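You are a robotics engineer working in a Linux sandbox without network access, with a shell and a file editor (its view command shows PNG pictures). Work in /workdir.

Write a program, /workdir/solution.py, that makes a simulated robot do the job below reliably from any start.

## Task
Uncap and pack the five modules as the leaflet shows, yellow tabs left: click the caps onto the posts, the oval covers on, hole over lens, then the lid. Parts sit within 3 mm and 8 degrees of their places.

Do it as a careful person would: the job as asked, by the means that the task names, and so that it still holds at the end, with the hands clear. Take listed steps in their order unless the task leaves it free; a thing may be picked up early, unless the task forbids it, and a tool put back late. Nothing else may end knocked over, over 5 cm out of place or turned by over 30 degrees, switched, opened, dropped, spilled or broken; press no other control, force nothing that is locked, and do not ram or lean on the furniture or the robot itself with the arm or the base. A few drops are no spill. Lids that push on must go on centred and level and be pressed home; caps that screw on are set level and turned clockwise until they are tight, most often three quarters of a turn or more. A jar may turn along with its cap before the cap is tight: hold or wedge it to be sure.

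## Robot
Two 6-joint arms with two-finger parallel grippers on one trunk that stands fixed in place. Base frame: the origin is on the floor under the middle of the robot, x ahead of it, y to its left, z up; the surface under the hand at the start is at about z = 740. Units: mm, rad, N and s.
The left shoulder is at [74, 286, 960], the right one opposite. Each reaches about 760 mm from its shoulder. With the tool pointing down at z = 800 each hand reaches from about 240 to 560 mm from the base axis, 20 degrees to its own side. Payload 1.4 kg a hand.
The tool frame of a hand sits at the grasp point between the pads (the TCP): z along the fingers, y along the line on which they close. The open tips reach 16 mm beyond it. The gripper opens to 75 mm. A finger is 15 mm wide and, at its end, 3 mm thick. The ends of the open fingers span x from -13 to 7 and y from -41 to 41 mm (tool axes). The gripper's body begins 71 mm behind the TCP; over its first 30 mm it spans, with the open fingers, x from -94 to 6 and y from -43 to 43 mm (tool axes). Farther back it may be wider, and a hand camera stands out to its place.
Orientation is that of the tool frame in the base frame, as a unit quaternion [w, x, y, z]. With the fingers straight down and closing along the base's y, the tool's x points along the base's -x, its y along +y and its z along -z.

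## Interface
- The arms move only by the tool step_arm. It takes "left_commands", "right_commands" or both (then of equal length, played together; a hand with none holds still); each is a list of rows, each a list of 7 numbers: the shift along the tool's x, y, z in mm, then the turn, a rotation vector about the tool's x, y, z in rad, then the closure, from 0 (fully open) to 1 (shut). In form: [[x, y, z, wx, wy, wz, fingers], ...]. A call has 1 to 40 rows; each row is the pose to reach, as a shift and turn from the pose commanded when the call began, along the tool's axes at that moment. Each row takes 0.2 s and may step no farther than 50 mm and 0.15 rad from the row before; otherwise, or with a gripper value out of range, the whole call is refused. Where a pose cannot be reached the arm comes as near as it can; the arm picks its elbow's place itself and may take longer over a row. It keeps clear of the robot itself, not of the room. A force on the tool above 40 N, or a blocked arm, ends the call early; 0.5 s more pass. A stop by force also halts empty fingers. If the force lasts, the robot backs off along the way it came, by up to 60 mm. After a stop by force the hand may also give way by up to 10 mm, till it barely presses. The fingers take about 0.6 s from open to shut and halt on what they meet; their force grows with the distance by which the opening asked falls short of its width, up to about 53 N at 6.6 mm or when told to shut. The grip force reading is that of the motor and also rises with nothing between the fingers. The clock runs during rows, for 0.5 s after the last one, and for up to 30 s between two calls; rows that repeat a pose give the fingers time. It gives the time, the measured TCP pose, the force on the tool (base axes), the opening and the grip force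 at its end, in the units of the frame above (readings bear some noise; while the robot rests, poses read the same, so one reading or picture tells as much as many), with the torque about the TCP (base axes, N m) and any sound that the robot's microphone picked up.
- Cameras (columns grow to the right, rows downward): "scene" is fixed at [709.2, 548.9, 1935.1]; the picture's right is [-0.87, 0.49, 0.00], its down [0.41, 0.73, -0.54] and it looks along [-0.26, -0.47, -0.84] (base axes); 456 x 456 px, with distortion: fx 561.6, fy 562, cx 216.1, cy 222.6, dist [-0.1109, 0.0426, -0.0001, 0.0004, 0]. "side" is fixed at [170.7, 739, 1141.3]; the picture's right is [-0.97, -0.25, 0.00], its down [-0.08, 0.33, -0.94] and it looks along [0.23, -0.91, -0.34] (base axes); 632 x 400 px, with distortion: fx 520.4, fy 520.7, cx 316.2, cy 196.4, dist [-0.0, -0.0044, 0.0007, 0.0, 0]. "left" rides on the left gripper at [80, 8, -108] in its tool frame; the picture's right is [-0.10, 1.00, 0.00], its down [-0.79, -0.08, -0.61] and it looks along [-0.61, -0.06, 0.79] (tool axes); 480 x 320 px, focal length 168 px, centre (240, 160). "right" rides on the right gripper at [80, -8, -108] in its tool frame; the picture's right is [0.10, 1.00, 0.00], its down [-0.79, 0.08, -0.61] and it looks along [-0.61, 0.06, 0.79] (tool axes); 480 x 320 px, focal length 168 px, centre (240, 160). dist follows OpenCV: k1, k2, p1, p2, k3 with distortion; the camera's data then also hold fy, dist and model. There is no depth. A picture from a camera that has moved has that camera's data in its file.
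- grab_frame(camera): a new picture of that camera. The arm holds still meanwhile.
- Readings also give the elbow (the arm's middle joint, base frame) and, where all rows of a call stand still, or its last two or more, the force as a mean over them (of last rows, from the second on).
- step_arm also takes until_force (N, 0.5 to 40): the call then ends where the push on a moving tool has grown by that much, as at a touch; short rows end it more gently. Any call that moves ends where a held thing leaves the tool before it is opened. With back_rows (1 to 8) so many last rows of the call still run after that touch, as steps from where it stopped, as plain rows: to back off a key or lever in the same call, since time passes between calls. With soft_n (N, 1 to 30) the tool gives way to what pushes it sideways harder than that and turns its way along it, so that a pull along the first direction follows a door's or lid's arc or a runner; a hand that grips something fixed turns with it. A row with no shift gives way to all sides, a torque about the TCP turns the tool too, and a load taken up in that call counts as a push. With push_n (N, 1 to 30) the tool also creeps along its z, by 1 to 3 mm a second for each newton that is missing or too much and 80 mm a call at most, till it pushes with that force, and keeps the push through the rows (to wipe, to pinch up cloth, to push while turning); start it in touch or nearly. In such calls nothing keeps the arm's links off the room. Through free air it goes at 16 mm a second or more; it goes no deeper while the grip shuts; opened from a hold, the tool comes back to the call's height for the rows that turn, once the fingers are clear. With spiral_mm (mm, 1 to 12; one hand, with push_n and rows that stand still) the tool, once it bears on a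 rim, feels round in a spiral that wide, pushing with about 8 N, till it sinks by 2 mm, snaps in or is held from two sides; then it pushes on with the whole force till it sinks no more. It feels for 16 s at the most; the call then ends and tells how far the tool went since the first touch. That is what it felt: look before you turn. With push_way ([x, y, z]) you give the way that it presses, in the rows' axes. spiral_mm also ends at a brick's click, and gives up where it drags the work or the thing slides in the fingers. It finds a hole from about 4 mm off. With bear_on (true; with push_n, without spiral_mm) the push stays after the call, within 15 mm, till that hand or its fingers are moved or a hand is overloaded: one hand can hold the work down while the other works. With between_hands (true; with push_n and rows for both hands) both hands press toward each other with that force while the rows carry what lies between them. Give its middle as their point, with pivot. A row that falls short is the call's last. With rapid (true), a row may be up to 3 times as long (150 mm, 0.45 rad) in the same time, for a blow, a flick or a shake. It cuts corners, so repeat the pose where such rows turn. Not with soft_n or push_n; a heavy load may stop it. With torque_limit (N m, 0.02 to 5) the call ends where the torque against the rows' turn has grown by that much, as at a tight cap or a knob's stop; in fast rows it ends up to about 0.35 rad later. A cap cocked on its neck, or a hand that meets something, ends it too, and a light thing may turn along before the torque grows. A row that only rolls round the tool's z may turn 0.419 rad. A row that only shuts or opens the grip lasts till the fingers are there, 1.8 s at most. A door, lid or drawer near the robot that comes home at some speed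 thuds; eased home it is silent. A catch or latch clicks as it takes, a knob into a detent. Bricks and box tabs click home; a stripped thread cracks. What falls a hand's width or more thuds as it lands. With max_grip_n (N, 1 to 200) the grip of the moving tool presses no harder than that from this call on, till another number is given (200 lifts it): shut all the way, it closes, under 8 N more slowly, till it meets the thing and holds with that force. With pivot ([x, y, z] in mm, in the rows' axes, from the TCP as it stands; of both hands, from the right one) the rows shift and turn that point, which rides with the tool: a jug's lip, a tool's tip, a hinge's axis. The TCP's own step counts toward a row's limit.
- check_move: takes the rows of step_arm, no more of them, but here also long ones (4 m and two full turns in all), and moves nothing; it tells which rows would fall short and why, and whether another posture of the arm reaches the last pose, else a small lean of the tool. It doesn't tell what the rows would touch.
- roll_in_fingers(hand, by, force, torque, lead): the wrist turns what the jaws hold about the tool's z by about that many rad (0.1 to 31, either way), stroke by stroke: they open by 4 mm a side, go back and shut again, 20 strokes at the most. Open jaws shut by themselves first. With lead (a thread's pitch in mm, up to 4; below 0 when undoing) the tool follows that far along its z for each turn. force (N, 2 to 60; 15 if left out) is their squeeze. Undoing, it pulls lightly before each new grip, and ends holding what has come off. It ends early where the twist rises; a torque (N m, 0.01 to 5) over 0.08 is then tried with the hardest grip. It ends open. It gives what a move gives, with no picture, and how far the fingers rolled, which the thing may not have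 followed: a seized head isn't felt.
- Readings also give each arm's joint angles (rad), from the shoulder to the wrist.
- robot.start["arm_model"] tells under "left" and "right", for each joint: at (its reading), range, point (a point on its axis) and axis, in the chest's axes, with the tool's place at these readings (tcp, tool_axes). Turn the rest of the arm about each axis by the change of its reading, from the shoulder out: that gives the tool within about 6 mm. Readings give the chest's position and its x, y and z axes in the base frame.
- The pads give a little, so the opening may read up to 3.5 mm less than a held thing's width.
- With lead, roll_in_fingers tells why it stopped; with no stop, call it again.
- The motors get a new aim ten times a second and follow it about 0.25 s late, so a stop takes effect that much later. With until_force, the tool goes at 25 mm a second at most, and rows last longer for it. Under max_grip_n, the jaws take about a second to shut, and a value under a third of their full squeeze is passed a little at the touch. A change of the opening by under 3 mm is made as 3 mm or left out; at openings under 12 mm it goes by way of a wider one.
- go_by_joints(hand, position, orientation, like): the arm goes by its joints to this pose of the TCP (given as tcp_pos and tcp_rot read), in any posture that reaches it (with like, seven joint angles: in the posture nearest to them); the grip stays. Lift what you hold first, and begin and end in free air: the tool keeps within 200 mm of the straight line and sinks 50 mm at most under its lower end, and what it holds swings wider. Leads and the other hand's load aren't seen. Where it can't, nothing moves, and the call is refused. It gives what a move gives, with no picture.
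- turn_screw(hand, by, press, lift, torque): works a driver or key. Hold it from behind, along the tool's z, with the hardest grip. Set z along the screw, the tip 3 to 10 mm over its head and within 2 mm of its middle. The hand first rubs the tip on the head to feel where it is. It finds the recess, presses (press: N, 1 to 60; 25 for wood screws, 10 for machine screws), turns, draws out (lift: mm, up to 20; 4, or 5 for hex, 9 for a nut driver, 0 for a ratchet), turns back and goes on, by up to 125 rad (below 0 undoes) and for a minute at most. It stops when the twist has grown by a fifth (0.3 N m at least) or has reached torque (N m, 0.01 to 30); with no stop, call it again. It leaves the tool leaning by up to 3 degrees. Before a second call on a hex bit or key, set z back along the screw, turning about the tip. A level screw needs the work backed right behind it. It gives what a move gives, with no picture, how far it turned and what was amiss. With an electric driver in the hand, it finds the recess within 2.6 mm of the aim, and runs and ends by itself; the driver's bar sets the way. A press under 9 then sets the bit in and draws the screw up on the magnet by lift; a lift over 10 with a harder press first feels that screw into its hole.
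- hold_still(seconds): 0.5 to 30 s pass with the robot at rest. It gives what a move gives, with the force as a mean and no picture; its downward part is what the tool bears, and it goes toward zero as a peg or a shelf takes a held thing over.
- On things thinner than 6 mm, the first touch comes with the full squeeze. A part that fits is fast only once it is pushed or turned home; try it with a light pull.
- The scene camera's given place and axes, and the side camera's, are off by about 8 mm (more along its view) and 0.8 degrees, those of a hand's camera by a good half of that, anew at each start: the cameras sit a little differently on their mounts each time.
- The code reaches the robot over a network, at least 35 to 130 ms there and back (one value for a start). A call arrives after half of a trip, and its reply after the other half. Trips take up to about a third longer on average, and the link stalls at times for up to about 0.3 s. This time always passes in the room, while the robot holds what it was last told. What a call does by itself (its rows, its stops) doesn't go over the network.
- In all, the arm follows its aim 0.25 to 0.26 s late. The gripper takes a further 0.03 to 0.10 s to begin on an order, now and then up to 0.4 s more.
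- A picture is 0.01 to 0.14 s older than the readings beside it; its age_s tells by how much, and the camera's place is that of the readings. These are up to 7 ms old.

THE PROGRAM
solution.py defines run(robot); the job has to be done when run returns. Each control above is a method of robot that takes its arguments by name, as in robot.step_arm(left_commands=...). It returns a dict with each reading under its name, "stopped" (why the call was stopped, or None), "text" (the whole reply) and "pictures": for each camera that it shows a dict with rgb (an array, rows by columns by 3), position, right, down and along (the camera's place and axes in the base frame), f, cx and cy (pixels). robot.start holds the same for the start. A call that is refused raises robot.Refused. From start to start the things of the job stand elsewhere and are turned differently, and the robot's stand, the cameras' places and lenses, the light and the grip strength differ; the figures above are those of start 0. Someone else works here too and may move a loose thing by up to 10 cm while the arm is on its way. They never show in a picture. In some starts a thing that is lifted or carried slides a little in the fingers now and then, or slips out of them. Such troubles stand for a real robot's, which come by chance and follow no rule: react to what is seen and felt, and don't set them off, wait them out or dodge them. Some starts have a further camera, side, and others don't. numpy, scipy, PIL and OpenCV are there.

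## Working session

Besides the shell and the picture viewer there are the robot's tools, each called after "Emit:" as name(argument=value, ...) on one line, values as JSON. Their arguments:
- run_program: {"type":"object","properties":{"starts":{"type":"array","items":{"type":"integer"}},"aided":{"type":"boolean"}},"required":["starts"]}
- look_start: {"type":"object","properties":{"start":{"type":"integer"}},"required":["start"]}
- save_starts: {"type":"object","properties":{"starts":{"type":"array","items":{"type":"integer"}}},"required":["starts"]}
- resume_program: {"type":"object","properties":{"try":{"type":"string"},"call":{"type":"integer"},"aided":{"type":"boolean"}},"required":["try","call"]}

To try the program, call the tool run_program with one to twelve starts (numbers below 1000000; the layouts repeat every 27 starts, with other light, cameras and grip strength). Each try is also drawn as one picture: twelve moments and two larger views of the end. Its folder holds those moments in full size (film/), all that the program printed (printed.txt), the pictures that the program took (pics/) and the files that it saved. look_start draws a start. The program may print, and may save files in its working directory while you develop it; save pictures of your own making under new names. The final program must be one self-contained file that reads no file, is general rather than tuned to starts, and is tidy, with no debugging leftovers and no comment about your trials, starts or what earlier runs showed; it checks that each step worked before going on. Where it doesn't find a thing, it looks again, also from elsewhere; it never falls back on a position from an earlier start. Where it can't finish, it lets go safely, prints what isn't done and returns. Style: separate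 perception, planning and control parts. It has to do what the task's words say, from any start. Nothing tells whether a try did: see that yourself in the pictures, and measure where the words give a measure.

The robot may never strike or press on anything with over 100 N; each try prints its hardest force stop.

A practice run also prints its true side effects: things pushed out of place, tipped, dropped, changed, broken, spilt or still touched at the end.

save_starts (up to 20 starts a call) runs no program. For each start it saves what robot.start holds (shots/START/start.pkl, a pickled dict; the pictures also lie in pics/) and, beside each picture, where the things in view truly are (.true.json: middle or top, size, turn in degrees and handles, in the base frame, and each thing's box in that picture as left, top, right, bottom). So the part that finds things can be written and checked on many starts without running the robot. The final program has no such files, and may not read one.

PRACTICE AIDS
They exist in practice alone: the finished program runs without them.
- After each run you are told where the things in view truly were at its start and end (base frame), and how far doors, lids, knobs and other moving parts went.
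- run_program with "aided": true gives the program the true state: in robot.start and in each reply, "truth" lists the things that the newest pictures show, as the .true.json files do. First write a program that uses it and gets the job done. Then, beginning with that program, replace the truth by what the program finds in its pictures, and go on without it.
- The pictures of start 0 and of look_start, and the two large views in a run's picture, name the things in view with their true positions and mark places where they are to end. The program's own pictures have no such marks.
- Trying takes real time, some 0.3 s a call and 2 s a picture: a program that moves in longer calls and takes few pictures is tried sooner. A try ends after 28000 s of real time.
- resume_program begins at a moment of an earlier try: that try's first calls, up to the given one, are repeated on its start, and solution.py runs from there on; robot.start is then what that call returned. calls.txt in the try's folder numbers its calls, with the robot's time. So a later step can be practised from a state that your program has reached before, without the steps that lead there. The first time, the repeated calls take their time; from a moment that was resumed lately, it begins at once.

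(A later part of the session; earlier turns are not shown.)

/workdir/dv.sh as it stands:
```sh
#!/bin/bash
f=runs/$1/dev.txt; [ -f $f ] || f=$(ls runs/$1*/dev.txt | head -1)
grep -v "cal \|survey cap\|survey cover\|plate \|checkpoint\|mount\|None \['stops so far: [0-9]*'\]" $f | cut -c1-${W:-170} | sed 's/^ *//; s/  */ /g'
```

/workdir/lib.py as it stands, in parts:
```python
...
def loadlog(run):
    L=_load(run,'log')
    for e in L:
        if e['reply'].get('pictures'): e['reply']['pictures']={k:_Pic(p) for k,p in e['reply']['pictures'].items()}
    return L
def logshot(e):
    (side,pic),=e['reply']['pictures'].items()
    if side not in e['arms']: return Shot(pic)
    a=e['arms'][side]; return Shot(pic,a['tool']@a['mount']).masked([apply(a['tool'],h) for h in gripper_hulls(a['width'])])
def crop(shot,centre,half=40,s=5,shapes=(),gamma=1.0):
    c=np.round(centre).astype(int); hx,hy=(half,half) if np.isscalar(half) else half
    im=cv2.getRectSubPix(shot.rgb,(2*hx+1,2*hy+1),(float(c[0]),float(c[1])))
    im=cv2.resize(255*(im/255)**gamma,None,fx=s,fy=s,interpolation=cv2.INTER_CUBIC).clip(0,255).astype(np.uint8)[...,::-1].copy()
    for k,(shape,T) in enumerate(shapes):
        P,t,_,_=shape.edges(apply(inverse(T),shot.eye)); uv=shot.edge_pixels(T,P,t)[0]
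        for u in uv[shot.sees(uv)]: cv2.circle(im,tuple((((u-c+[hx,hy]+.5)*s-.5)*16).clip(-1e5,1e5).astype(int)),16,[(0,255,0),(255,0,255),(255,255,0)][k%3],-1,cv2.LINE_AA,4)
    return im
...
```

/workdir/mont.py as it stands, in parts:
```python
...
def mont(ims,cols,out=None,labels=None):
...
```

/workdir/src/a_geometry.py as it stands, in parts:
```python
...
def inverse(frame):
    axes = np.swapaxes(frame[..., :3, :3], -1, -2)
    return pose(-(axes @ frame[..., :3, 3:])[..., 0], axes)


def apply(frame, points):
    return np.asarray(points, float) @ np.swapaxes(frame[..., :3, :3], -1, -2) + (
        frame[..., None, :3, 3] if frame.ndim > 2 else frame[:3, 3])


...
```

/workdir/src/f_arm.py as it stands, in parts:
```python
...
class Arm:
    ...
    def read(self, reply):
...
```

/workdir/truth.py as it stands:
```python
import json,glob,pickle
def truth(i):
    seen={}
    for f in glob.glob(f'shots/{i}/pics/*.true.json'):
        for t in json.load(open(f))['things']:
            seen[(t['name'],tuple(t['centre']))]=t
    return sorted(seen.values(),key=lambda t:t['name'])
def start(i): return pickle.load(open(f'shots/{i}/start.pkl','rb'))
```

```bash
cd /workdir; ./dv.sh 045_start8 | sed -n '325,460p' | cut -c1-140
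```

```text
settled [ 0.12 -0.11 0.41]
closed 23.3 expected 24.8
in hand 1 [-1.3 -0.02 -0.95] [ 1.46 -2.18 -0. ] askew -0.0
644 held cap [413.4 -39.3 764.8] yaw 160 err [ 0.7 -1.3 1.2] yaw 0.0 
deliver cap 1 cost 0.5 True
in hand 1 [ 0.02 -0.03 0.03] [ 0.26 -0.4 0. ] askew -0.0
646 held cap [571.9 38.7 787.3] yaw 136 err [-0.1 0.7 0.7] yaw -0.0 
in hand 1 [ 0.01 -0. 0.01] [ 0.19 -0.23 -0. ] askew -0.0
648 held cap [573. 33.9 775.5] yaw 135 err [0. 0.9 0.9] yaw -0.0 
in hand 1 [-0.01 -0.03 -0.01] [ 0.27 -0.28 0. ] askew -0.0
650 held cap [570.9 34.9 769.1] yaw 135 err [0. 0.9 0.5] yaw -0.0 
DIP cap [0. 0.] calls 5 [-0.1 0.5 -1.9 0.4 -1. -0.2] -1.6 
# 652 step_arm None ['heard: snap']
push 8 [-1.1 1. 12.5] [563.35 37.52 776.66] 23.0
in hand 1 [ 0.18 -0.05 0.29] [ 0.31 -0.63 0. ] askew -0.0
654 held cap [570.3 35.4 761.5] yaw 136 err [ 0.3 0.4 -0.1] yaw -0.0 
DOWN cap [ 0.8 0.6 -0.2 -0.2 -1. 0.1] 0.0 1
plan module left cost 0.9 final True lean 0 askew 0 open 26.0 [495.18 147.27 750.99]
659 recognise module [416.1 21.3 740.4] yaw 131 err [ 1.2 -0.7 0.4] yaw -1.9 front 1.00
661 sight module [416.7 21.2 740.4] yaw 135 err [ 1.7 -0.8 0.4] yaw 1.6 front 1.00
663 sight module [416.8 21.2 740.7] yaw 133 err [ 1.9 -0.8 0.7] yaw 0.2 front 1.00
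hovering [-1.08 0.86 8.92]
arrived [ 1.3 -1.4 0.14]
settled [ 0.39 -0.43 0.12]
closed 13.2 expected 14.3
in hand 1 [ 0.03 -0.21 -0.26] [-0.03 0.16 -0.19] askew 0.2
668 held module [415.4 22.4 764. ] yaw 135 err [ 1.5 -0.6 1. ] yaw 0.4 front 1.00
deliver module 4 cost 0.8 True
DIP module [0. 0.] calls 7 [-0.2 -2.2 -3.9 -0.9 0.6 -0.2] -3.7 
push 4 [ 6.5 -3.2 2.8] [495.02 146.26 779.04] 13.2
DOWN module [ 0.9 -0.3 0.2 0.4 -0.2 0. ] 0.2 0
685 inspect True 751.0 module [496.5 145.6 751. ] yaw -87 err [ 1.5 -0.4 -0. ] yaw 2.6 front 1.00
plan module left cost 0.8 final True lean 8 askew 0 open 26.0 [495.51 113.67 750.99]

TROUBLE the module is not where it was
found module [] of 20
702 survey lid [ 358.1 -166.7 738.9] yaw 88 
702 survey module [417.5 143.2 741.6] yaw 157 err [ 0.6 -0.8 1.6] yaw -3.4 front 1.00
702 survey module [420.9 197.2 741.2] yaw -142 err [-0.1 -0.8 1.2] yaw 0.9 front 1.00
702 survey module [350.3 139.6 742.1] yaw -147 err [ 0.3 -1.4 2.1] yaw -2.4 front 1.00
found module [] of 62
736 survey lid [ 356.7 -162. 741. ] yaw 87 
736 survey module [417.8 144.9 741.7] yaw 154 err [0.8 0.9 1.7] yaw -6.2 front 1.00
736 survey module [421.2 198.1 741.4] yaw -143 err [0.2 0.1 1.4] yaw 0.1 front 1.00
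736 survey module [349.7 138.2 741.5] yaw -143 err [-0.3 -2.8 1.5] yaw 1.8 front 1.00
found module [] of 58
770 survey lid [ 356.3 -162.1 741.6] yaw 87 
770 survey module [418.5 145. 742.1] yaw 152 err [1.5 1. 2.1] yaw -8.1 front 1.00
770 survey module [421.9 198.2 742.1] yaw -146 err [0.9 0.2 2.1] yaw -2.9 front 1.00
770 survey module [350.6 138.7 741.4] yaw -142 err [ 0.6 -2.3 1.4] yaw 2.7 front 1.00
plan module left cost 0.8 final True lean 8 askew 0 open 26.0 [495.51 113.67 750.99]
775 recognise module [417.8 143.6 742.2] yaw 160 err [ 0.8 -0.3 2.2] yaw -0.4 front 1.00
777 sight module [417.7 143.5 741.9] yaw 164 err [ 0.8 -0.5 1.9] yaw 3.9 front 1.00
779 sight module [417.7 143.3 741.4] yaw 164 err [ 0.7 -0.6 1.4] yaw 4.1 front 1.00
hovering [ 1.54 -0.98 14.96]
arrived [ 2.15 -1.42 1.6 ]
settled [ 0.14 -0.4 0.12]
closed 13.2 expected 14.0
in hand 1 [-0.46 -0.11 -0.17] [-0.28 0.05 0.16] askew -0.2
784 held module [416.1 144. 763.3] yaw 164 err [ 1.1 -1. 1.3] yaw -0.3 front 1.00
deliver module 3 cost 0.7 True
DIP module [0. 0.] calls 10 [ 0. -0.4 -1. -0.6 0.2 0. ] -0.8 
DIP module [0. 0.] calls 8 [-1.1 -2.3 -6.2 -0.7 0.4 -0. ] -6.1 
push 4 [ 4. -0.9 8.1] [496.27 112.5 779.72] 13.2
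DOWN module [ 1.8 2.5 0.8 0.6 -0.2 -0. ] 0.9 0
813 inspect True 751.0 module [498.5 111.7 751. ] yaw -86 err [ 1.5 -0.3 -0. ] yaw 2.6 front 1.00
plan module left cost 0.8 final True lean 8 askew 0 open 26.0 [495.83 80.07 750.99]
815 recognise module [420.8 196.6 742.4] yaw -144 err [-0.2 -1.4 2.4] yaw -1.1 front 1.00
817 sight module [420.7 196.5 741.8] yaw -142 err [-0.3 -1.5 1.8] yaw 1.4 front 1.00
819 sight module [420.9 196.4 741.7] yaw -141 err [-0.1 -1.6 1.7] yaw 2.4 front 1.00
hovering [ 0.14 0.09 12.67]
arrived [-0.37 -0.62 0.09]
settled [-0.37 -0.62 0.09]
closed 13.2 expected 14.0
in hand 1 [-0.13 -0.22 -0.19] [-0.22 0.19 -0.1 ] askew 0.1
823 held module [418. 197.2 763.6] yaw -141 err [ 0.1 -1.8 1.6] yaw -0.6 front 1.00
deliver module 2 cost 0.7 True
DIP module [0. 0.] calls 16 [-0.7 -1.4 -5. -0.5 0.9 0.1] -4.8 
push 4 [ 4.1 -2.3 2.8] [495.89 79.86 780.43] 13.2
DOWN module [ 0.3 -0.6 1. 0.1 0. -0.2] 1.0 0
848 inspect True 751.0 module [496.4 79.2 751. ] yaw -88 err [ 1.4 -0.8 -0. ] yaw 0.6 front 1.00
plan module left cost 0.9 final True lean 8 askew 0 open 26.0 [496.15 46.48 750.99]
850 recognise module [350.6 137.7 741.6] yaw -147 err [ 0.5 -3.3 1.6] yaw -1.9 front 1.00
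852 sight module [350.7 138.2 741.7] yaw -142 err [ 0.7 -2.7 1.7] yaw 3.1 front 1.00
854 sight module [350.8 138.6 741.4] yaw -143 err [ 0.8 -2.4 1.4] yaw 1.6 front 1.00
hovering [ 2.27 -0.99 13.13]
arrived [ 1.72 -1.82 1.5 ]
settled [-0.51 0.19 -0.07]
closed 13.2 expected 14.1
in hand 1 [-0.44 -0.13 -0.52] [-0.29 0.09 0.03] askew -0.0
862 held module [350. 139.2 764.7] yaw -145 err [ 1. -1.8 1.7] yaw 0.4 front 1.00
deliver module 1 cost 0.6 True
DIP module [0. 0.] calls 9 [-1.4 -2.2 -2.9 -0.5 0.6 0.1] -2.8 
push 4 [ 5.6 -2.6 10.1] [496.83 46.1 779.6 ] 13.2
DOWN module [ 0.1 1.3 0.3 0.3 0.1 -0.2] 0.4 0
880 inspect True 751.0 module [497.5 46. 751. ] yaw -89 err [ 2.5 -0. -0. ] yaw 0.6 front 1.00

TROUBLE no module is in sight
found module [] of 20
889 survey lid [ 357.8 -165.3 739.8] yaw 88 
found module [] of 48
922 survey lid [ 357.4 -163. 741.3] yaw 87 
found module [] of 61
956 survey lid [ 356.4 -161.5 740.8] yaw 87 

TROUBLE no module is in sight
found module [] of 25
966 survey lid [ 357.7 -166.6 739.2] yaw 87 
found module [] of 53
999 survey lid [ 358. -163.6 737.9] yaw 87 
found module [0.15] of 51
1034 survey lid [ 356.5 -162.5 740.4] yaw 87 
1034 survey module [388.5 186.2 739.9] yaw 164 err [ 4.5 -3.8 -2.1] yaw -9.1 front 0.00
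plan module left cost 0.9 final True lean 15 askew 0 open 26.0 [496.48 12.88 750.99]
1041 recognise module [383.3 185.5 740.5] yaw 161 err [-0.7 -4.5 -1.5] yaw -11.8 front 1.00
plan module left cost 0.9 final True lean 15 askew 0 open 26.0 [496.48 12.88 750.99]
1045 recognise module [383.9 186.5 741.1] yaw 160 err [-0.1 -3.6 -0.9] yaw -12.9 front 1.00
hovering [ 0.77 -0.63 13.61]
arrived [ 1.12 -0.96 0.72]
settled [-0.34 -0.33 -0.88]
closed 24.5 expected 14.1

TROUBLE the fingers did not close on the module
plan module left cost 0.9 final True lean 15 askew 0 open 26.0 [496.48 12.88 750.99]

TROUBLE the module is not where it was
found module [] of 29
1071 survey lid [ 354.8 -163. 743. ] yaw 88 
found module [0.19] of 59
1104 survey lid [ 356.6 -161.9 741.7] yaw 87 
1104 survey module [389.3 192.5 740. ] yaw 142 err [ 4.3 -0.5 -2. ] yaw -28.1 front 0.00
plan module left cost 2.1 final True lean 15 askew 0 open 26.0 [496.48 12.88 750.99]

TROUBLE the module is not where it was
found module [] of 27
found cover [0.17 0.23] of 27
```

```bash
cd /workdir; cat > q8.py <<'E'
from lib import *
L=loadlog('045_start8'); last=None
for e in L:
    for t in e['reply'].get('truth',[]):
        if t['name'].startswith('sample') and abs(t['centre'][0]-385)<25 and abs(t['centre'][1]-195)<25 and t['centre'][2]<800:
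            s=(t['name'],tuple(t['centre']),t.get('yaw'),t.get('tilt'),t.get('size'))
            if s!=last: print(e['n'],e['name'],s)
            last=s
E
python q8.py | head -40; ./dv.sh 045_start8 | grep -n "recognise module" | head -8
```

```text
630 step_arm ('sample module', (384.0, 190.0, 752.0), 173.0, 90, [25.0, 25.0, 20.0])
631 grab_frame ('sample module', (383.0, 190.0, 752.0), 173.0, 90, [25.0, 25.0, 20.0])
632 step_arm ('sample module', (384.0, 190.0, 752.0), 173.0, 90, [25.0, 25.0, 20.0])
1050 step_arm ('sample module', (386.0, 190.0, 753.0), 171.0, 90, [25.0, 25.0, 20.0])
1051 step_arm ('sample module', (385.0, 190.0, 752.0), 171.0, 90, [25.0, 25.0, 20.0])
1052 step_arm ('sample module', (384.0, 190.0, 752.0), 171.0, 90, [25.0, 25.0, 20.0])
1054 step_arm ('sample module', (382.0, 191.0, 772.0), 171.0, 90, [25.0, 25.0, 20.0])
1063 step_arm ('sample module', (385.0, 193.0, 752.0), 170.0, 90, [25.0, 25.0, 20.0])
1169 step_arm ('sample module', (388.0, 192.0, 753.0), 168.0, 90, [25.0, 25.0, 20.0])
1170 step_arm ('sample module', (386.0, 193.0, 752.0), 168.0, 90, [25.0, 25.0, 20.0])
1171 step_arm ('sample module', (387.0, 194.0, 753.0), 169.0, 90, [25.0, 25.0, 20.0])
1172 step_arm ('sample module', (388.0, 193.0, 752.0), 169.0, 90, [25.0, 25.0, 20.0])
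1173 step_arm ('sample module', (387.0, 193.0, 752.0), 169.0, 90, [25.0, 25.0, 20.0])
98:218 recognise module [416.5 21.3 740.5] yaw 134 err [ 1.5 -0.7 0.5] yaw 0.8 front 1.00
170:346 recognise module [414.9 77.5 740.6] yaw -135 err [ 0.9 -1.5 0.6] yaw 3.1 front 1.00
199:414 recognise module [416.6 143. 741.1] yaw 159 err [-0.3 -1. 1.1] yaw -1.4 front 1.00
264:532 recognise module [419.5 195.7 740.7] yaw -140 err [-1.5 -1.3 0.7] yaw 2.7 front 1.00
318:631 recognise module [350.1 138.6 741.2] yaw -150 err [ 0.1 -2.4 1.2] yaw -5.3 front 1.00
343:659 recognise module [416.1 21.3 740.4] yaw 131 err [ 1.2 -0.7 0.4] yaw -1.9 front 1.00
376:775 recognise module [417.8 143.6 742.2] yaw 160 err [ 0.8 -0.3 2.2] yaw -0.4 front 1.00
392:815 recognise module [420.8 196.6 742.4] yaw -144 err [-0.2 -1.4 2.4] yaw -1.1 front 1.00
```

```bash
cd /workdir; cat > q8.py <<'E'
from lib import *
L=loadlog('045_start8'); last=None
for e in L[340:700]:
    T=[t for t in e['reply'].get('truth',[]) if t['name'].startswith('sample') and abs(t['centre'][0]-400)<80 and 40<t['centre'][1]<230]
    s=sorted((tuple(np.round(np.array(t['centre'])/3).astype(int)*3),t.get('tilt')) for t in T)
    if s!=last: print(e['n'],e['name'][:4],[(*map(int,a),b) for a,b in s],e['arms']['left']['tool'][:3,3].round(),e['arms']['right']['tool'][:3,3].round())
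    last=s
E
python q8.py | cut -c1-200| tail -42
```

```text
341 grab [(414, 78, 756, 0)] [414.  78. 777.] [ 321. -443.  898.]
342 step [(414, 78, 750, 0)] [414.  78. 769.] [ 321. -444.  899.]
357 step [(414, 78, 750, 0), (453, 69, 813, 57)] [446.  82. 821.] [ 322. -445.  900.]
358 step [(414, 78, 750, 0)] [379.  25. 878.] [ 322. -445.  901.]
407 step [(414, 78, 750, 0), (432, 90, 804, 24)] [428.  92. 822.] [ 324. -444.  900.]
408 step [(414, 78, 750, 0), (417, 144, 756, 0)] [417. 141. 775.] [ 324. -444.  901.]
410 step [(414, 78, 750, 0), (417, 144, 750, 1)] [417. 142. 768.] [ 324. -444.  901.]
412 step [(414, 78, 750, 0), (417, 144, 750, 0)] [417. 141. 768.] [ 324. -444.  901.]
415 step [(345, 141, 750, 0), (417, 144, 750, 0)] [397.  -5. 816.] [ 325. -445.  902.]
525 step [(345, 141, 750, 0), (417, 144, 750, 0), (438, 126, 810, 26)] [437. 130. 825.] [ 323. -443.  900.]
526 step [(345, 141, 750, 0), (417, 144, 750, 0), (420, 198, 759, 0)] [419. 196. 777.] [ 323. -443.  900.]
528 step [(345, 141, 750, 0), (417, 144, 750, 0), (420, 198, 750, 1)] [420. 196. 768.] [ 323. -443.  901.]
530 step [(345, 141, 750, 0), (417, 144, 750, 0), (420, 198, 750, 0)] [420. 196. 768.] [ 323. -444.  901.]
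624 step [(345, 141, 750, 0), (375, 42, 810, 44), (417, 144, 750, 0), (420, 198, 750, 0)] [374.  52. 827.] [ 323. -444.  899.]
625 step [(348, 141, 750, 1), (357, 144, 771, 2), (417, 144, 750, 0), (420, 198, 750, 0)] [355. 140. 789.] [ 324. -445.  900.]
627 step [(348, 141, 750, 2), (360, 144, 768, 5), (417, 144, 750, 0), (420, 198, 750, 0)] [359. 141. 787.] [ 324. -445.  900.]
628 step [(351, 141, 750, 3), (360, 144, 771, 5), (417, 144, 750, 0), (420, 198, 750, 0)] [360. 141. 788.] [ 324. -445.  900.]
629 step [(351, 141, 750, 1), (360, 144, 771, 2), (417, 144, 750, 0), (420, 198, 750, 0)] [361. 142. 788.] [ 324. -445.  900.]
630 step [(351, 141, 750, 0), (384, 189, 753, 90), (417, 144, 750, 0), (420, 198, 750, 0)] [358. 143. 827.] [ 324. -445.  901.]
669 step [(351, 141, 750, 0), (384, 189, 753, 90), (417, 144, 750, 0), (420, 198, 750, 0), (459, 111, 807, 1)] [458. 110. 825.] [ 325. -447.  905.]
670 step [(351, 141, 750, 0), (384, 189, 753, 90), (417, 144, 750, 0), (420, 198, 750, 0)] [498. 148. 807.] [ 325. -447.  905.]
```

```bash
cd /workdir; for r in runs/04[2-5]_start*; do echo $(basename $r) $(grep "TROUBLE" $r/dev.txt | sed 's/TROUBLE the //; s/TROUBLE //' | uniq -c | head -7 | cut -c7-60 | tr '\n' ';'); done | cut -c1-330; ./dv.sh 045_start2 | grep -B7 -A9 "TROUBLE.*slip" | cut -c1-150
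```

```text
042_start274
042_start275
042_start279
042_start3 2 no cap is in sight;2 module is not where it was;1 cover has shifted in the fingers;3 cover finds no way into its seat;
042_start6 1 module is not where it was;1 module does not show clearly;1 right hand was stopped: stopped in row 6 (right hand;1 cover slipped out of the fingers;5 cover finds no way into its seat;1 right hand was stopped: stopped in row 6 (right hand;1 cover slipped out of the fingers;
043_start0 1 capped module does not show clearly;1 fingers did not close on the module;5 left hand did not get through: None;1 fingers did not close on the module;1 module finds no way into its seat;1 left hand did not get through: None;1 fingers did not close on the module;
043_start1 1 what seemed a cover is a overturned cover;1 what seemed a overturned cover is a cover;1 what seemed a cover is a overturned cover;1 no cover is in sight;7 no hand can get at the cover;
043_start2 1 right hand did not get through: stopped in row 14 (r;1 blister slipped out of the fingers;3 blister is not where it was;7 no hand can get at the blister;
043_start7
043_start8 3 right hand did not get through: None;1 cover has shifted in the fingers;4 right hand did not get through: None;1 fingers did not close on the cover;1 right hand did not get through: None;1 fingers did not close on the cover;1 right hand did not get through: None;
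044_start10 1 lid is not where it was;
044_start11 1 fingers did not close on the lid;3 lid is not where it was;7 lid seems to be out of reach;
044_start12
044_start13 2 cover has shifted in the fingers;1 lid is not where it was;
044_start14 1 right hand did not get through: stopped in row 13 (r;1 lid slipped out of the fingers;
044_start15 1 cover has shifted in the fingers;1 module is not in its seat;5 no module is in sight;1 module is not where it was;2 no module is in sight;1 module is not where it was;2 no module is in sight;
044_start16 1 capped module has shifted in the fingers;1 what seemed a capped module is a overturned cover;9 no cap is in sight;1 no module is in sight;1 cover finds no way into its seat;1 cover has shifted in the fingers;
044_start2
044_start20 1 cap does not click home;
044_start9 1 blister is not where it was;1 module does not show clearly;1 cover has shifted in the fingers;1 fingers did not close on the cover;1 cover has shifted in the fingers;1 cover is not where it was;1 cover has shifted in the fingers;
045_start0 1 cap does not click home;1 fingers do not close on the module's head;1 module finds no way into its seat;
045_start1 1 no cap is in sight;1 what seemed a cover is a overturned cover;
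045_start11 1 cap does not click home;1 cap finds no way into its seat;
045_start12
045_start14 1 right hand did not get through: stopped in row 2 (ri;1 lid slipped out of the fingers;
045_start16
045_start2 1 right hand was stopped: stopped in row 5 (right hand;1 cover slipped out of the fingers;2 cover is not where it was;1 cap does not click home;
045_start8 1 module is not where it was;2 no module is in sight;1 fingers did not close on the module;2 module is not where it was;1 fingers did not close on the module;4 module is not where it was;1 right hand did not get through: None;
arrived [-0.8 0.19 7.87]
settled [-0.63 0.14 6.9 ]
closed 16.3 expected 17.1
# 111 step_arm stopped in row 5 (right hand): the held thing left the tool; the commanded pose is now the measured one ['stopped in row 5 (right hand)

TROUBLE the right hand was stopped: stopped in row 5 (right hand): the held thing left the tool; the commanded pose is now the measured one

TROUBLE the cover slipped out of the fingers
found cover [0.24] of 15
122 survey blister [ 353.5 -270.2 740.5] yaw 90 err [-0.5 2.8 0.5] yaw 0.1 
122 survey lid [ 268.2 -277.1 739.6] yaw 104 
plan cover right cost 4.5 final False lean 30 askew 0 open 23.1 None

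TROUBLE the cover is not where it was
found cover [0.28] of 15
138 survey blister [ 353.6 -270.1 740.6] yaw 90 err [-0.4 2.9 0.6] yaw 0.2 
138 survey lid [ 268.2 -276.9 739.7] yaw 104 
```

```bash
cd /workdir; cat > q9.py <<'E'
from lib import *
import re
for d in sorted(glob.glob('runs/0[34]*_start*/dev.txt')):
    s=open(d).read(); ns=[int(n) for n in re.findall(r'# (\d+) step_arm stopped[^\n]*held thing left',s)]
    if not ns: continue
    run=d[5:-8]
    try: L={e['n']:e for e in loadlog(run)}
    except Exception: continue
    for n in ns:
        side='left' if 'left_commands' in L[n]['args'] else 'right'
        a,b=L[n-1]['arms'][side],L[n]['arms'][side]; closed=max(k for k in range(n) if k in L and 'max_grip_n' in L[k]['args'])
        T=L[n]['reply'].get('truth',[]); t=sorted(T,key=lambda t:np.linalg.norm((np.array(t['centre'])-b['tool'][:3,3])[:2]))[:2]
        print(run,n,'closed',closed,'t %.1f'%(L[n]['reply']['time_s']-L[closed]['reply']['time_s']),'w %.1f'%a['width'],L[closed]['arms'][side]['tool'][:3,3].round(),a['tool'][:3,3].round(),b['tool'][:3,3].round(),[(x['name'][:8],np.array(x['centre'],int).tolist(),x.get('tilt')) for x in t])
E
python q9.py | cut -c1-250
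```

```text
042_start6 680 closed 653 t 44.8 w 26.4 [327. 447. 904.] [276.  83. 769.] [276.  83. 769.] [('sample m', [275, 81, 750], 0), ('sample m', [277, -40, 750], 0)]
042_start6 1260 closed 1259 t 1.9 w 16.2 [ 638. -333.  759.] [ 638. -333.  759.] [ 639. -333.  788.] [('oval fac', [652, -319, 745], 0), ('round tr', [420, -160, 767], 0)]
042_start6 2123 closed 2122 t 1.5 w 16.9 [275. -22. 762.] [275. -22. 762.] [275. -22. 785.] [('oval fac', [272, -21, 745], 0), ('sample m', [343, -5, 761], 0)]
043_start2 89 closed 86 t 5.4 w 43.7 [ 353. -274.  763.] [ 352. -274.  785.] [392. -18. 797.] [('blister ', [414, -46, 759], 2), ('oval fac', [509, -182, 745], 0)]
044_start14 1172 closed 1169 t 11.0 w 49.7 [ 228. -268.  761.] [ 229. -267.  788.] [ 226. -277.  818.] [('sample m', [343, -87, 761], 0), ('oval fac', [343, -87, 768], 0)]
045_start14 1128 closed 1124 t 13.0 w 55.6 [ 230. -225.  765.] [ 295. -268.  803.] [ 242. -263.  813.] [('sample m', [344, -87, 761], 0), ('oval fac', [344, -87, 768], 0)]
045_start2 111 closed 110 t 1.3 w 16.3 [ 353. -335.  766.] [ 353. -335.  766.] [ 351. -335.  787.] [('oval fac', [353, -337, 747], 0), ('blister ', [354, -273, 746], 0)]
```

```bash
cd /workdir; for r in 045_start0 045_start11; do ./dv.sh $r | grep -B34 -A3 "TROUBLE the cap does not click" | grep -v "held cap\|in hand" | cut -c1-120; done
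```

```text
deliver cap 1 cost 0.3 True
DIP cap [0. 0.] calls 8 [-0.5 -1. -5.9 0.3 0.7 0.1] -5.7 
push 8 [3.7 0.4 6.8] [ 468.88 -166.27 776.6 ] 24.8
push 14 [ 3.5 0.7 12.9] [ 468.2 -166.25 775.45] 24.6
push 19 [ 1.6 -1. 16.2] [ 468.06 -166.02 775.44] 24.6
push 23 [ 2.3 0.5 21.3] [ 467.33 -166.02 774.96] 24.6
push 27 [ 1.1 -1.4 24.8] [ 467.02 -166.13 774.51] 24.6
DOWN cap [-0.4 -0.6 1.3 -0.1 -0.5 -0.4] 1.5 0
# 426 step_arm None ['heard: snap']
push 8 [-1.1 -0.6 11.1] [ 470.85 -164.44 787.04] 0.0
push 15 [ 0.8 -0.4 19.8] [ 470.18 -164.2 786.52] 0.0
push 22 [-0.1 0.2 25.1] [ 468.49 -164.76 785.34] 0.0
push 27 [ 0.6 -0.5 27.6] [ 467.38 -164.92 784.42] 0.0
push 8 [-1.2 0.4 11.9] [ 470.46 -164.52 787.22] 0.0
push 15 [-1.5 0.5 19.7] [ 470.08 -164.62 786.68] 0.0
push 22 [-1.7 0.9 25.1] [ 469.76 -164.44 786.06] 0.0
push 27 [ 1. 2.1 27.3] [ 467.26 -165.53 784.33] 0.0
push 8 [-0.4 0.2 11.7] [ 470.82 -164.11 787.01] 0.0
push 15 [-1.1 0.2 19.8] [ 470.33 -163.97 786.41] 0.0
push 22 [-1.8 0. 26. ] [ 470.01 -164.12 786.09] 0.0
push 27 [-0.8 0.4 27.5] [ 467.98 -164.78 784.58] 0.0

TROUBLE the cap does not click home
plan cap right cost 0.3 final True lean 0 askew 0 open 36.8 [ 469.84 -165.54 761.7 ]
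456 recognise cap [ 469.4 -166.3 763.1] yaw 0 err [-0.6 -1.3 1.5] yaw -0.0 
458 sight cap [ 469.7 -166.7 763.2] yaw 0 err [-0.3 -1.7 1.6] yaw 0.0 
DIP cap [0. 0.] calls 9 [ 0.8 -1.1 1.6 -0.2 -0.5 -0.1] 1.7 
push 8 [ 2.9 -1.3 14.6] [469.84 75.3 774.18] 24.4
push 14 [-0.6 -0.2 17.5] [469.39 75.75 772.83] 24.4
push 19 [ 1.6 -1.4 22.2] [469.23 76.14 771.82] 24.4
push 23 [ 1.6 -1.2 23.1] [469.03 76.24 771.31] 24.4
push 27 [ 4.3 -1.9 24.2] [467.99 76.74 770.34] 24.4
DOWN cap [-0.3 -0.1 -0.3 -0.3 -0.3 0.1] -0.2 0
# 193 step_arm None ['heard: snap']
found module [0.57] of 11
203 survey lid [ 250. -244. 740.] yaw 80 
203 survey module [315.7 -46.6 741.7] yaw -69 err [-0.3 -1.6 1.7] yaw -2.0 front 1.00
203 survey module [501.3 302.4 748. ] yaw -143 err [ 0.3 -0.6 0. ] yaw 8.0 front 1.00
push 8 [-3.2 0.2 9.1] [471.56 74.74 785.71] 0.0
push 15 [-4.1 1.2 16.2] [471.77 74.67 783.9 ] 0.0
push 22 [-3.4 0.5 20.7] [471.63 74.75 782.84] 0.0
push 27 [ 0.3 -1.6 23.7] [471.19 75.26 782.38] 0.0
push 8 [-2.1 0.2 10.4] [471. 75.72 785.69] 0.0
push 15 [-0.3 -1.2 18.2] [470.9 75.81 784.16] 0.0
push 22 [ 0.6 0. 21.8] [470.73 76.26 783.19] 0.0
push 27 [ 0.2 0. 24.7] [470.31 76.47 782.32] 0.0
push 8 [ 5.8 -1.3 15.2] [469.38 75.79 785.48] 0.0
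push 15 [-1.7 1.1 17.7] [468.76 76.08 784.03] 0.0
push 22 [ 3.4 -1. 24.9] [467.03 76.88 781.97] 0.0
push 27 [ 4.8 -0.8 25.2] [466.57 77.11 780.79] 0.0

TROUBLE the cap does not click home
plan cap left cost 0.3 final True lean 0 askew -0 open 36.8 [470.03 75.25 761.7 ]
232 recognise cap [470.5 75.3 761.5] yaw 0 err [ 0.5 0.3 -0.1] yaw -0.0 
234 sight cap [469.9 75. 761.9] yaw 0 err [-0.1 0. 0.3] yaw 0.0 
```

```bash
cd /workdir; ./dv.sh 045_start0 | grep -B22 -A12 "TROUBLE the fingers do not" | grep -v "held cap" | cut -c1-130; echo; ./dv.sh 045_start0 | grep -B12 "TROUBLE the module finds" | cut -c1-130; echo; ./dv.sh 045_start14 | grep -B14 -A14 "TROUBLE the right" | cut -c1-130
```

```text
meeting [380. 0. 870.] [-0.17 0.96 0.22]
in hand 1 [0.01 0.06 0. ] [-0.04 -0.01 0. ] askew -0.0
taker sees [-5.49 3.67 0.76 -0.03 -0.09 18.74] [0.2 0.11 2.75]
taker sees [-5.13 4.16 1.95 0.01 -0.16 17.67] [0.17 0.1 2.44]
touch: gap 1.0 holder moved [-0.49 0.11 -0.28] [-1.6 -5.5 1. ] [0.4 4. 1.9]
taker sees [-4.23 4.71 0.98 0.01 -0.16 18.42] [0.16 0.1 0.3 ]
closed 23.9 expected 24.8
push 6 [ 1.1 -0.1 1.2] [373.19 29.77 871.77] 24.8
# 632 step_arm None ['heard: pop']
push 11 [ 0.9 -1.8 -0.3] [371.73 33.9 872.68] 24.8
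in hand 1 [ 0.2 0.02 -0.53] [ 0.05 -1.58 -0. ] askew -0.0
deliver cap 2 cost 0.6 False
644 recognise cap [271.2 20.7 741.5] yaw -80 err [-4.8 -7.3 0.9] yaw 0.0 
closed 0.0 expected 15.1
closed 0.0 expected 15.0
closed 0.0 expected 15.1
closed 0.0 expected 15.1
closed 0.5 expected 15.2

TROUBLE the fingers do not close on the module's head
closed 14.5 expected 15.0
713 recognise module [497.6 46.1 741.3] yaw 124 err [-4.4 1.1 1.3] yaw -3.6 front 1.00
plan cap right cost 0.3 final True lean 0 askew -0 open 36.8 [ 469.64 -120.54 761.7 ]
716 recognise cap [275.2 24.8 741.7] yaw -80 err [-0.8 -3.2 1.1] yaw 0.0 
plan cap right cost 0.3 final True lean 0 askew -0 open 36.8 [ 469.64 -120.54 761.7 ]
718 recognise cap [274. 25.2 742. ] yaw -80 err [-2. -2.8 1.4] yaw -0.0 
720 sight cap [274.4 26. 743.1] yaw -80 err [-1.6 -2. 2.5] yaw -0.0 
722 sight cap [274.3 26. 742.9] yaw -80 err [-1.7 -2. 2.3] yaw -0.0 
hovering [ 1.12 2.43 14.94]
arrived [-0.67 -0.55 0.26]
settled [-0.67 -0.55 0.26]
closed 24.6 expected 24.8

DOWN module [ 0.8 0.6 4.2 -0.1 -0.1 -0.2] 4.2 0
DIP module [-1.6 1.6] calls 9 [ 1. -2.7 -5.2 -1.1 -0.6 0.1] -5.0 
push 4 [4.1 2.5 4.4] [ 394.97 -119.06 782.53] 13.1
DOWN module [-1.3 1. 3.9 0.3 0.2 0.2] 3.9 0
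DIP module [ 0. -3.2] calls 6 [-0. 0.3 -1.6 -1. -0.5 0.2] -1.4 
push 4 [ 2. 1.3 11.2] [ 395.73 -118.91 782.26] 13.1
DOWN module [-1.5 1.7 3.8 0.2 0.1 0.2] 3.8 0
DIP module [3.2 0. ] calls 5 [ 0.1 -1.6 -3.2 -1.2 -0.1 -0.2] -3.0 
push 4 [ 2.9 -0.7 10.7] [ 395.36 -120.04 782.37] 13.1
DOWN module [-0.3 1.3 3.8 0.1 -0.1 -0. ] 3.8 0
DIP module [-3.2 0. ] calls 10 [-0.5 1. 2.6 -0.5 -0.5 0.2] 2.7 

TROUBLE the module finds no way into its seat

1116 recognise lid [ 205.9 -302.3 739.4] yaw 74 
plan lid right cost 7.5 final False lean 23 askew -0 open 58.5 [ 275. -260. 740.]
1118 recognise lid [ 206.9 -299.3 739.9] yaw 74 
1120 sight lid [ 208.2 -298.7 740.9] yaw 74 
1122 sight lid [ 208.2 -298.7 741.6] yaw 74 
hovering [ 0.72 0.22 10.43]
arrived [-0.09 -0.18 -0.36]
settled [-0.09 -0.18 -0.36]
closed 49.4 expected 49.1
in hand 1 [-0.5 -0.2 -0.14] [ 0.44 -0.05 0.22] askew 0.0
1126 held lid [ 207.6 -297.3 763.8] yaw 74 
deliver lid 0 cost 0.2 False
# 1128 step_arm stopped in row 2 (right hand): the held thing left the tool; the commanded pose is now the measured one ['stopped 

TROUBLE the right hand did not get through: stopped in row 2 (right hand): the held thing left the tool; the commanded pose is now

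TROUBLE the lid slipped out of the fingers
long lid 0.58 [ 240. -336.] 82
1139 survey lid [ 240. -336. 740.] yaw 82 
plan lid right cost 3.2 final True lean 22 askew -0 open 55.8 [344.28 -20.83 755.49]
1141 recognise lid [ 239.9 -335.2 738.9] yaw 82 
1143 sight lid [ 241.1 -335.6 738.9] yaw 82 
1145 sight lid [ 240.7 -335.5 739. ] yaw 82 
hovering [ 0.25 -0.12 15.4 ]
arrived [-0.44 -0.24 1.02]
settled [-0.44 -0.24 1.02]
closed 48.9 expected 49.1
in hand 1 [-0.4 0.17 -1.13] [-0.05 -0.03 -0.08] askew -0.0
1149 held lid [ 238.9 -335.4 762.4] yaw 82 
```

```bash
cd /workdir; cat > q10.py <<'E'
from lib import *
L={e['n']:e for e in loadlog('045_start0')}
ims=[];lab=[]
for n in range(644,712):
    e=L[n]; T=[t for t in e['reply'].get('truth',[]) if t['name'].startswith('sample') and t['centre'][2]>800]
    l,r=e['arms']['left'],e['arms']['right']
    if e['name']=='grab_frame' or 'max_grip_n' in e['args']:
        print(n,e['name'][:4],list(e['args'])[0][:5],[(apply(inverse(l['tool']),np.array(t['centre'])).round(1),apply(inverse(r['tool']),np.array(t['centre'])).round(1),t['tilt']) for t in T],'%.1f %.1f'%(l['width'],r['width']))
    if e['name']=='grab_frame': sh=logshot(e); ims.append(crop(sh,(240,160),(70,60),3,[],.6)); lab.append(str(n)+e['args']['camera'])
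mont(ims[:6],3,'v/a.png',lab[:6])
E
python q10.py; ./dv.sh 045_start0 | grep -B52 "TROUBLE the module finds" | head -22| cut -c1-130;  ./dv.sh 045_start0 | grep -A22 "TROUBLE the module finds" | cut -c1-130
```

```text
644 grab camer [(array([-468.7,  -38.4,  -99.6]), array([ 0.6, -0.6, 18.6]), 153)] 33.8 23.7
652 grab camer [(array([ 3.9,  9. , 37.4]), array([ 0.1, -1.5, 17.5]), 80)] 36.8 23.7
659 step left_ [(array([ 3.7,  3.9, 25.5]), array([ 0.9, -1.7, 16.8]), 81)] 0.0 23.7
667 step left_ [(array([ 7.9, 15.7, 22.1]), array([ 0.7, -1.7, 17.9]), 80)] 0.0 23.7
675 step left_ [(array([-0.3, 13.6, 26.1]), array([ 0.5, -1.9, 17.9]), 80)] 0.0 23.7
679 step left_ [(array([ 5.3, 17.4, 23.7]), array([ 0.7, -1.1, 17.8]), 80)] 0.0 23.7
687 step left_ [(array([-1. , 14.2, 17.4]), array([ 0.8, -2.6, 17.1]), 80)] 0.5 23.7
697 grab camer [(array([ 2.6,  6.1, 37.1]), array([-0.7, -1.4, 17.6]), 80)] 37.3 23.7
701 step left_ [(array([ 4.3,  0.4, 15.9]), array([-0. , -1. , 17.6]), 79)] 14.5 23.7
708 grab camer [] 14.3 40.7
plan module left cost 0.7 final False lean 0 askew 0 open 26.0 [ 315. -120. 740.]
920 recognise module [498.4 48.4 741.5] yaw 125 err [-3.6 3.4 1.5] yaw -2.9 front 1.00
922 sight module [499. 45.7 738.9] yaw 126 err [-3. 0.7 -1.1] yaw -2.2 front 1.00
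924 sight module [500. 45. 739.7] yaw 125 err [-2. 0. -0.3] yaw -2.7 front 1.00
hovering [ 0.92 -1.08 9.23]
arrived [ 1.02 0.52 -3.68]
settled [-0.21 0.44 0.75]
closed 13.1 expected 14.0
in hand 1 [0.17 0.06 0.06] [0.12 0.04 0.04] askew -0.0
929 held module [497.3 47.5 761.6] yaw 125 err [-1.6 1.5 0.6] yaw -0.9 front 1.00
deliver module 2 cost 0.7 False
937 recognise module [ 315.6 -120.5 740.8] yaw -20 err [-0.4 -1.5 0.8] yaw -1.1 front 1.00
plan module right cost 0.7 final True lean 0 askew 0 open 26.0 [ 394.52 -120.69 750.99]
941 recognise module [ 316.1 -120. 741.7] yaw -20 err [ 0.2 -1.1 1.7] yaw -0.9 front 1.00
943 sight module [ 316. -119.8 742.2] yaw -15 err [ 0. -0.9 2.2] yaw 3.7 front 1.00
945 sight module [ 316.3 -119.8 742.1] yaw -21 err [ 0.3 -0.8 2.1] yaw -2.1 front 1.00
hovering [ 0.38 2.76 12.78]
arrived [0.43 1.55 0.07]
settled [-0.44 -0.34 -1.16]
closed 13.1 expected 14.0
in hand 1 [-0.58 0.02 -0.3 ] [ 0.04 -0.02 0.23] askew -0.2
952 held module [ 314.3 -121.7 764.5] yaw -21 err [ 0.4 -0.7 1.5] yaw 1.5 front 1.00
TROUBLE the module finds no way into its seat
1086 recognise module [316.4 -77.3 740.2] yaw 40 err [-0.6 -1.2 0.2] yaw -0.1 front 1.00
plan module right cost 0.7 final True lean 0 askew 0 open 26.0 [ 394.52 -120.69 750.99]
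1088 recognise module [316.4 -77.3 740.7] yaw 39 err [-0.5 -1.3 0.7] yaw -0.9 front 1.00
1090 sight module [315.8 -77.4 741.5] yaw 40 err [-1.1 -1.4 1.5] yaw -0.2 front 1.00
1092 sight module [315.9 -77.3 741.7] yaw 40 err [-1.1 -1.3 1.7] yaw 0.1 front 1.00
hovering [ 1.33 2.51 12.29]
arrived [1.87 2.92 0.35]
settled [ 0.3 0.26 -0.15]
closed 13.1 expected 14.0
in hand 1 [0.25 0.07 0.1 ] [ 0.12 0. -0.1 ] askew 0.1
1097 held module [316. -77.7 763.6] yaw 40 err [-0.9 -1.6 0.6] yaw -0.0 front 1.00
deliver module 2 cost 0.5 True
DIP module [0. 0.] calls 5 [ 1.3 -1.8 -5.7 -1.2 -0.5 -0.1] -5.4 
push 4 [4.5 2. 3.4] [ 395.27 -120.69 779.96] 13.1
DOWN module [ 0.3 -0. 1.1 0. 0.1 -0. ] 1.1 0
1112 inspect True 751.0 module [ 394.7 -120.9 751. ] yaw -89 err [ 0.7 0.1 -0. ] yaw 1.2 front 1.00
plan cover right cost 0.3 final True lean 8 askew 0 open 29.1 [ 394.52 -120.69 762.99]
1114 recognise cover [ 462.7 -328.9 749.1] yaw 175 err [-0.3 0.1 1.3] yaw 0.3 front 1.61
1116 sight cover [ 463.3 -329.5 749.8] yaw 176 err [ 0.3 -0.5 2. ] yaw 0.7 front 2.32
1118 sight cover [ 463. -329.3 749.6] yaw 176 err [ 0. -0.3 1.7] yaw 0.6 front 3.04
hovering [ 0.19 -0.82 11.68]
arrived [2.18 0.29 0.31]
```

View /workdir/v/a.png

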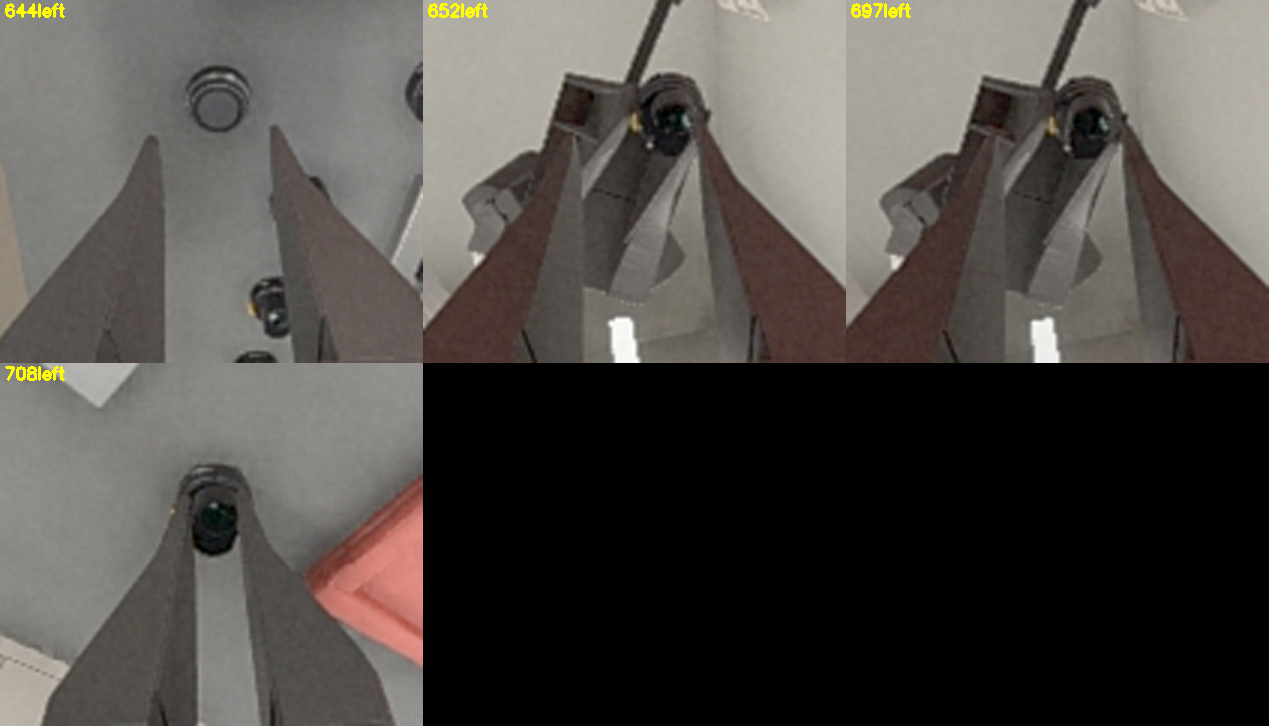

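```bash
cd /workdir; cat > q11.py <<'E'
from lib import *
import pickle
out=[]
for d in sorted(glob.glob('runs/04[45]_start*')):
    run=d[5:]
    if run in('044_start12','044_start2'): continue
    L=loadlog(run); N={e['n']:e for e in L}; row=[]
    for e in L:
        if e['name']!='grab_frame' or e['args']['camera'] not in e['arms']: continue
        s=e['args']['camera']; a=e['arms'][s]; b=e['arms']['left' if s=='right' else 'right']
        if not(35<a['width']<39 and 22<b['width']<26 and np.linalg.norm((a['tool']-b['tool'])[:3,3])<75): continue
        T=[t for t in e['reply'].get('truth',[]) if t['name'].startswith('sample') and t['centre'][2]>800]
        if not T: continue
        c=next((N[k] for k in range(e['n'],e['n']+15) if 'max_grip_n' in N[k]['args']),None)
        if c is None: continue
        sh=logshot(e); p=np.array(T[0]['centre']); ca=c['arms'][s]
        out.append(dict(run=run,n=e['n'],rgb=sh.rgb.astype(np.uint8),camera=sh.camera,hidden=sh.hidden,taker=a,giver=b,truth=T[0]))
        T2=[t for t in c['reply'].get('truth',[]) if t['name'].startswith('sample') and t['centre'][2]>800]
        row.append('%s%s w%.0f'%(apply(inverse(a['tool']),p).round().astype(int),apply(inverse(ca['tool']),np.array(T2[0]['centre'])).round().astype(int) if T2 else '',ca['width']))
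    print(run[4:].replace('start',''),*row,sep=' | ')
pickle.dump(out,open('handback.pkl','wb'))
E
python q11.py | sed 's/  */ /g; s/\[ /[/g'
```

```text
10 | [-5 5 39][-3 0 20] w14 | [2 6 42][5 2 23] w13 | [0 2 36][2 2 16] w14 | [1 1 39][-1 2 18] w14 | [-2 -2 39][-2 0 20] w14
11 | [-6 1 38][-2 1 19] w14 | [-4 -1 36][-1 2 17] w14 | [-6 3 37][2 1 17] w13 | [-4 6 39][0 0 20] w14 | [-3 -1 37][4 1 18] w14
13 | [-7 4 38][-3 -2 18] w13 | [-9 5 38][-5 -2 18] w13 | [-6 4 41][-3 -3 23] w13 | [-7 7 40][-3 -3 19] w14 | [0 2 37][2 3 17] w14
14 | [-5 0 37][-3 2 18] w14 | [-1 2 39][3 2 19] w13 | [-1 5 38][-1 2 18] w14 | [-3 4 37][-5 1 17] w14 | [-3 2 38][-3 2 18] w14
15 | [0 2 37][0 1 17] w14 | [-3 1 37][-3 1 16] w14 | [-6 0 36][-5 1 16] w14 | [-3 1 37][-1 1 18] w14 | [-2 2 37][0 5 18] w23
16 | [-4 2 40][2 1 19] w13 | [-2 3 41][2 0 21] w13 | [-5 0 38][-4 2 18] w14 | [-4 5 38][0 3 18] w22
20 | [-3 1 40][1 2 19] w14 | [-2 2 38][0 1 17] w14 | [-4 1 37][1 0 19] w13 | [-2 3 38][1 1 18] w14 | [-4 1 40][-1 0 20] w14
9 | [-5 1 44][-1 1 25] w13 | [-8 3 40][-5 2 19] w13 | [-8 0 40][-4 1 20] w13 | [-9 1 40][-8 1 20] w13 | [-7 -4 40][-6 0 21] w14
0 | [-3 4 38][-1 2 17] w14 | [-2 3 39][0 3 18] w14 | [-1 5 40][2 3 21] w13 | [1 7 38][0 8 18] w14 | [4 9 37][4 4 25] w0 | [3 6 37][4 0 16] w14
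1 | [-3 2 36][-2 1 17] w14 | [-1 2 34][0 2 15] w28 | [-1 1 35][3 -1 16] w14 | [1 2 34][1 2 14] w24 | [2 1 35][3 2 17] w13
11 | [-1 1 36][-2 2 17] w15 | [0 2 36][-3 2 17] w17 | [-1 -2 31][-3 2 13] w24 | [0 0 38][-4 0 19] w14
12 | [1 1 35][-1 0 15] w24 | [0 3 38][0 1 17] w14 | [0 1 37][1 4 17] w21 | [0 3 38][-1 1 18] w13
14 | [0 -1 35][2 0 14] w24 | [-1 2 34][0 2 14] w28 | [0 3 35][0 2 17] w14 | [-2 3 35][-3 0 16] w14
16 | [-3 2 39][0 1 17] w14 | [-2 5 39][2 -1 18] w13 | [-1 0 38][-1 -1 18] w14 | [-3 0 37][-3 1 15] w24 | [-3 3 37][1 0 18] w14
2 | [-2 3 37][-2 1 16] w13 | [-2 4 34][-3 2 14] w24 | [1 3 36][0 2 16] w26 | [-1 2 35][-2 1 16] w14
8 | [-1 4 35][0 0 16] w14 | [0 2 36][0 1 17] w13 | [-4 -2 34][0 1 15] w13 | [-1 4 35][2 -1 15] w13 | [2 0 36][3 2 17] w13
```

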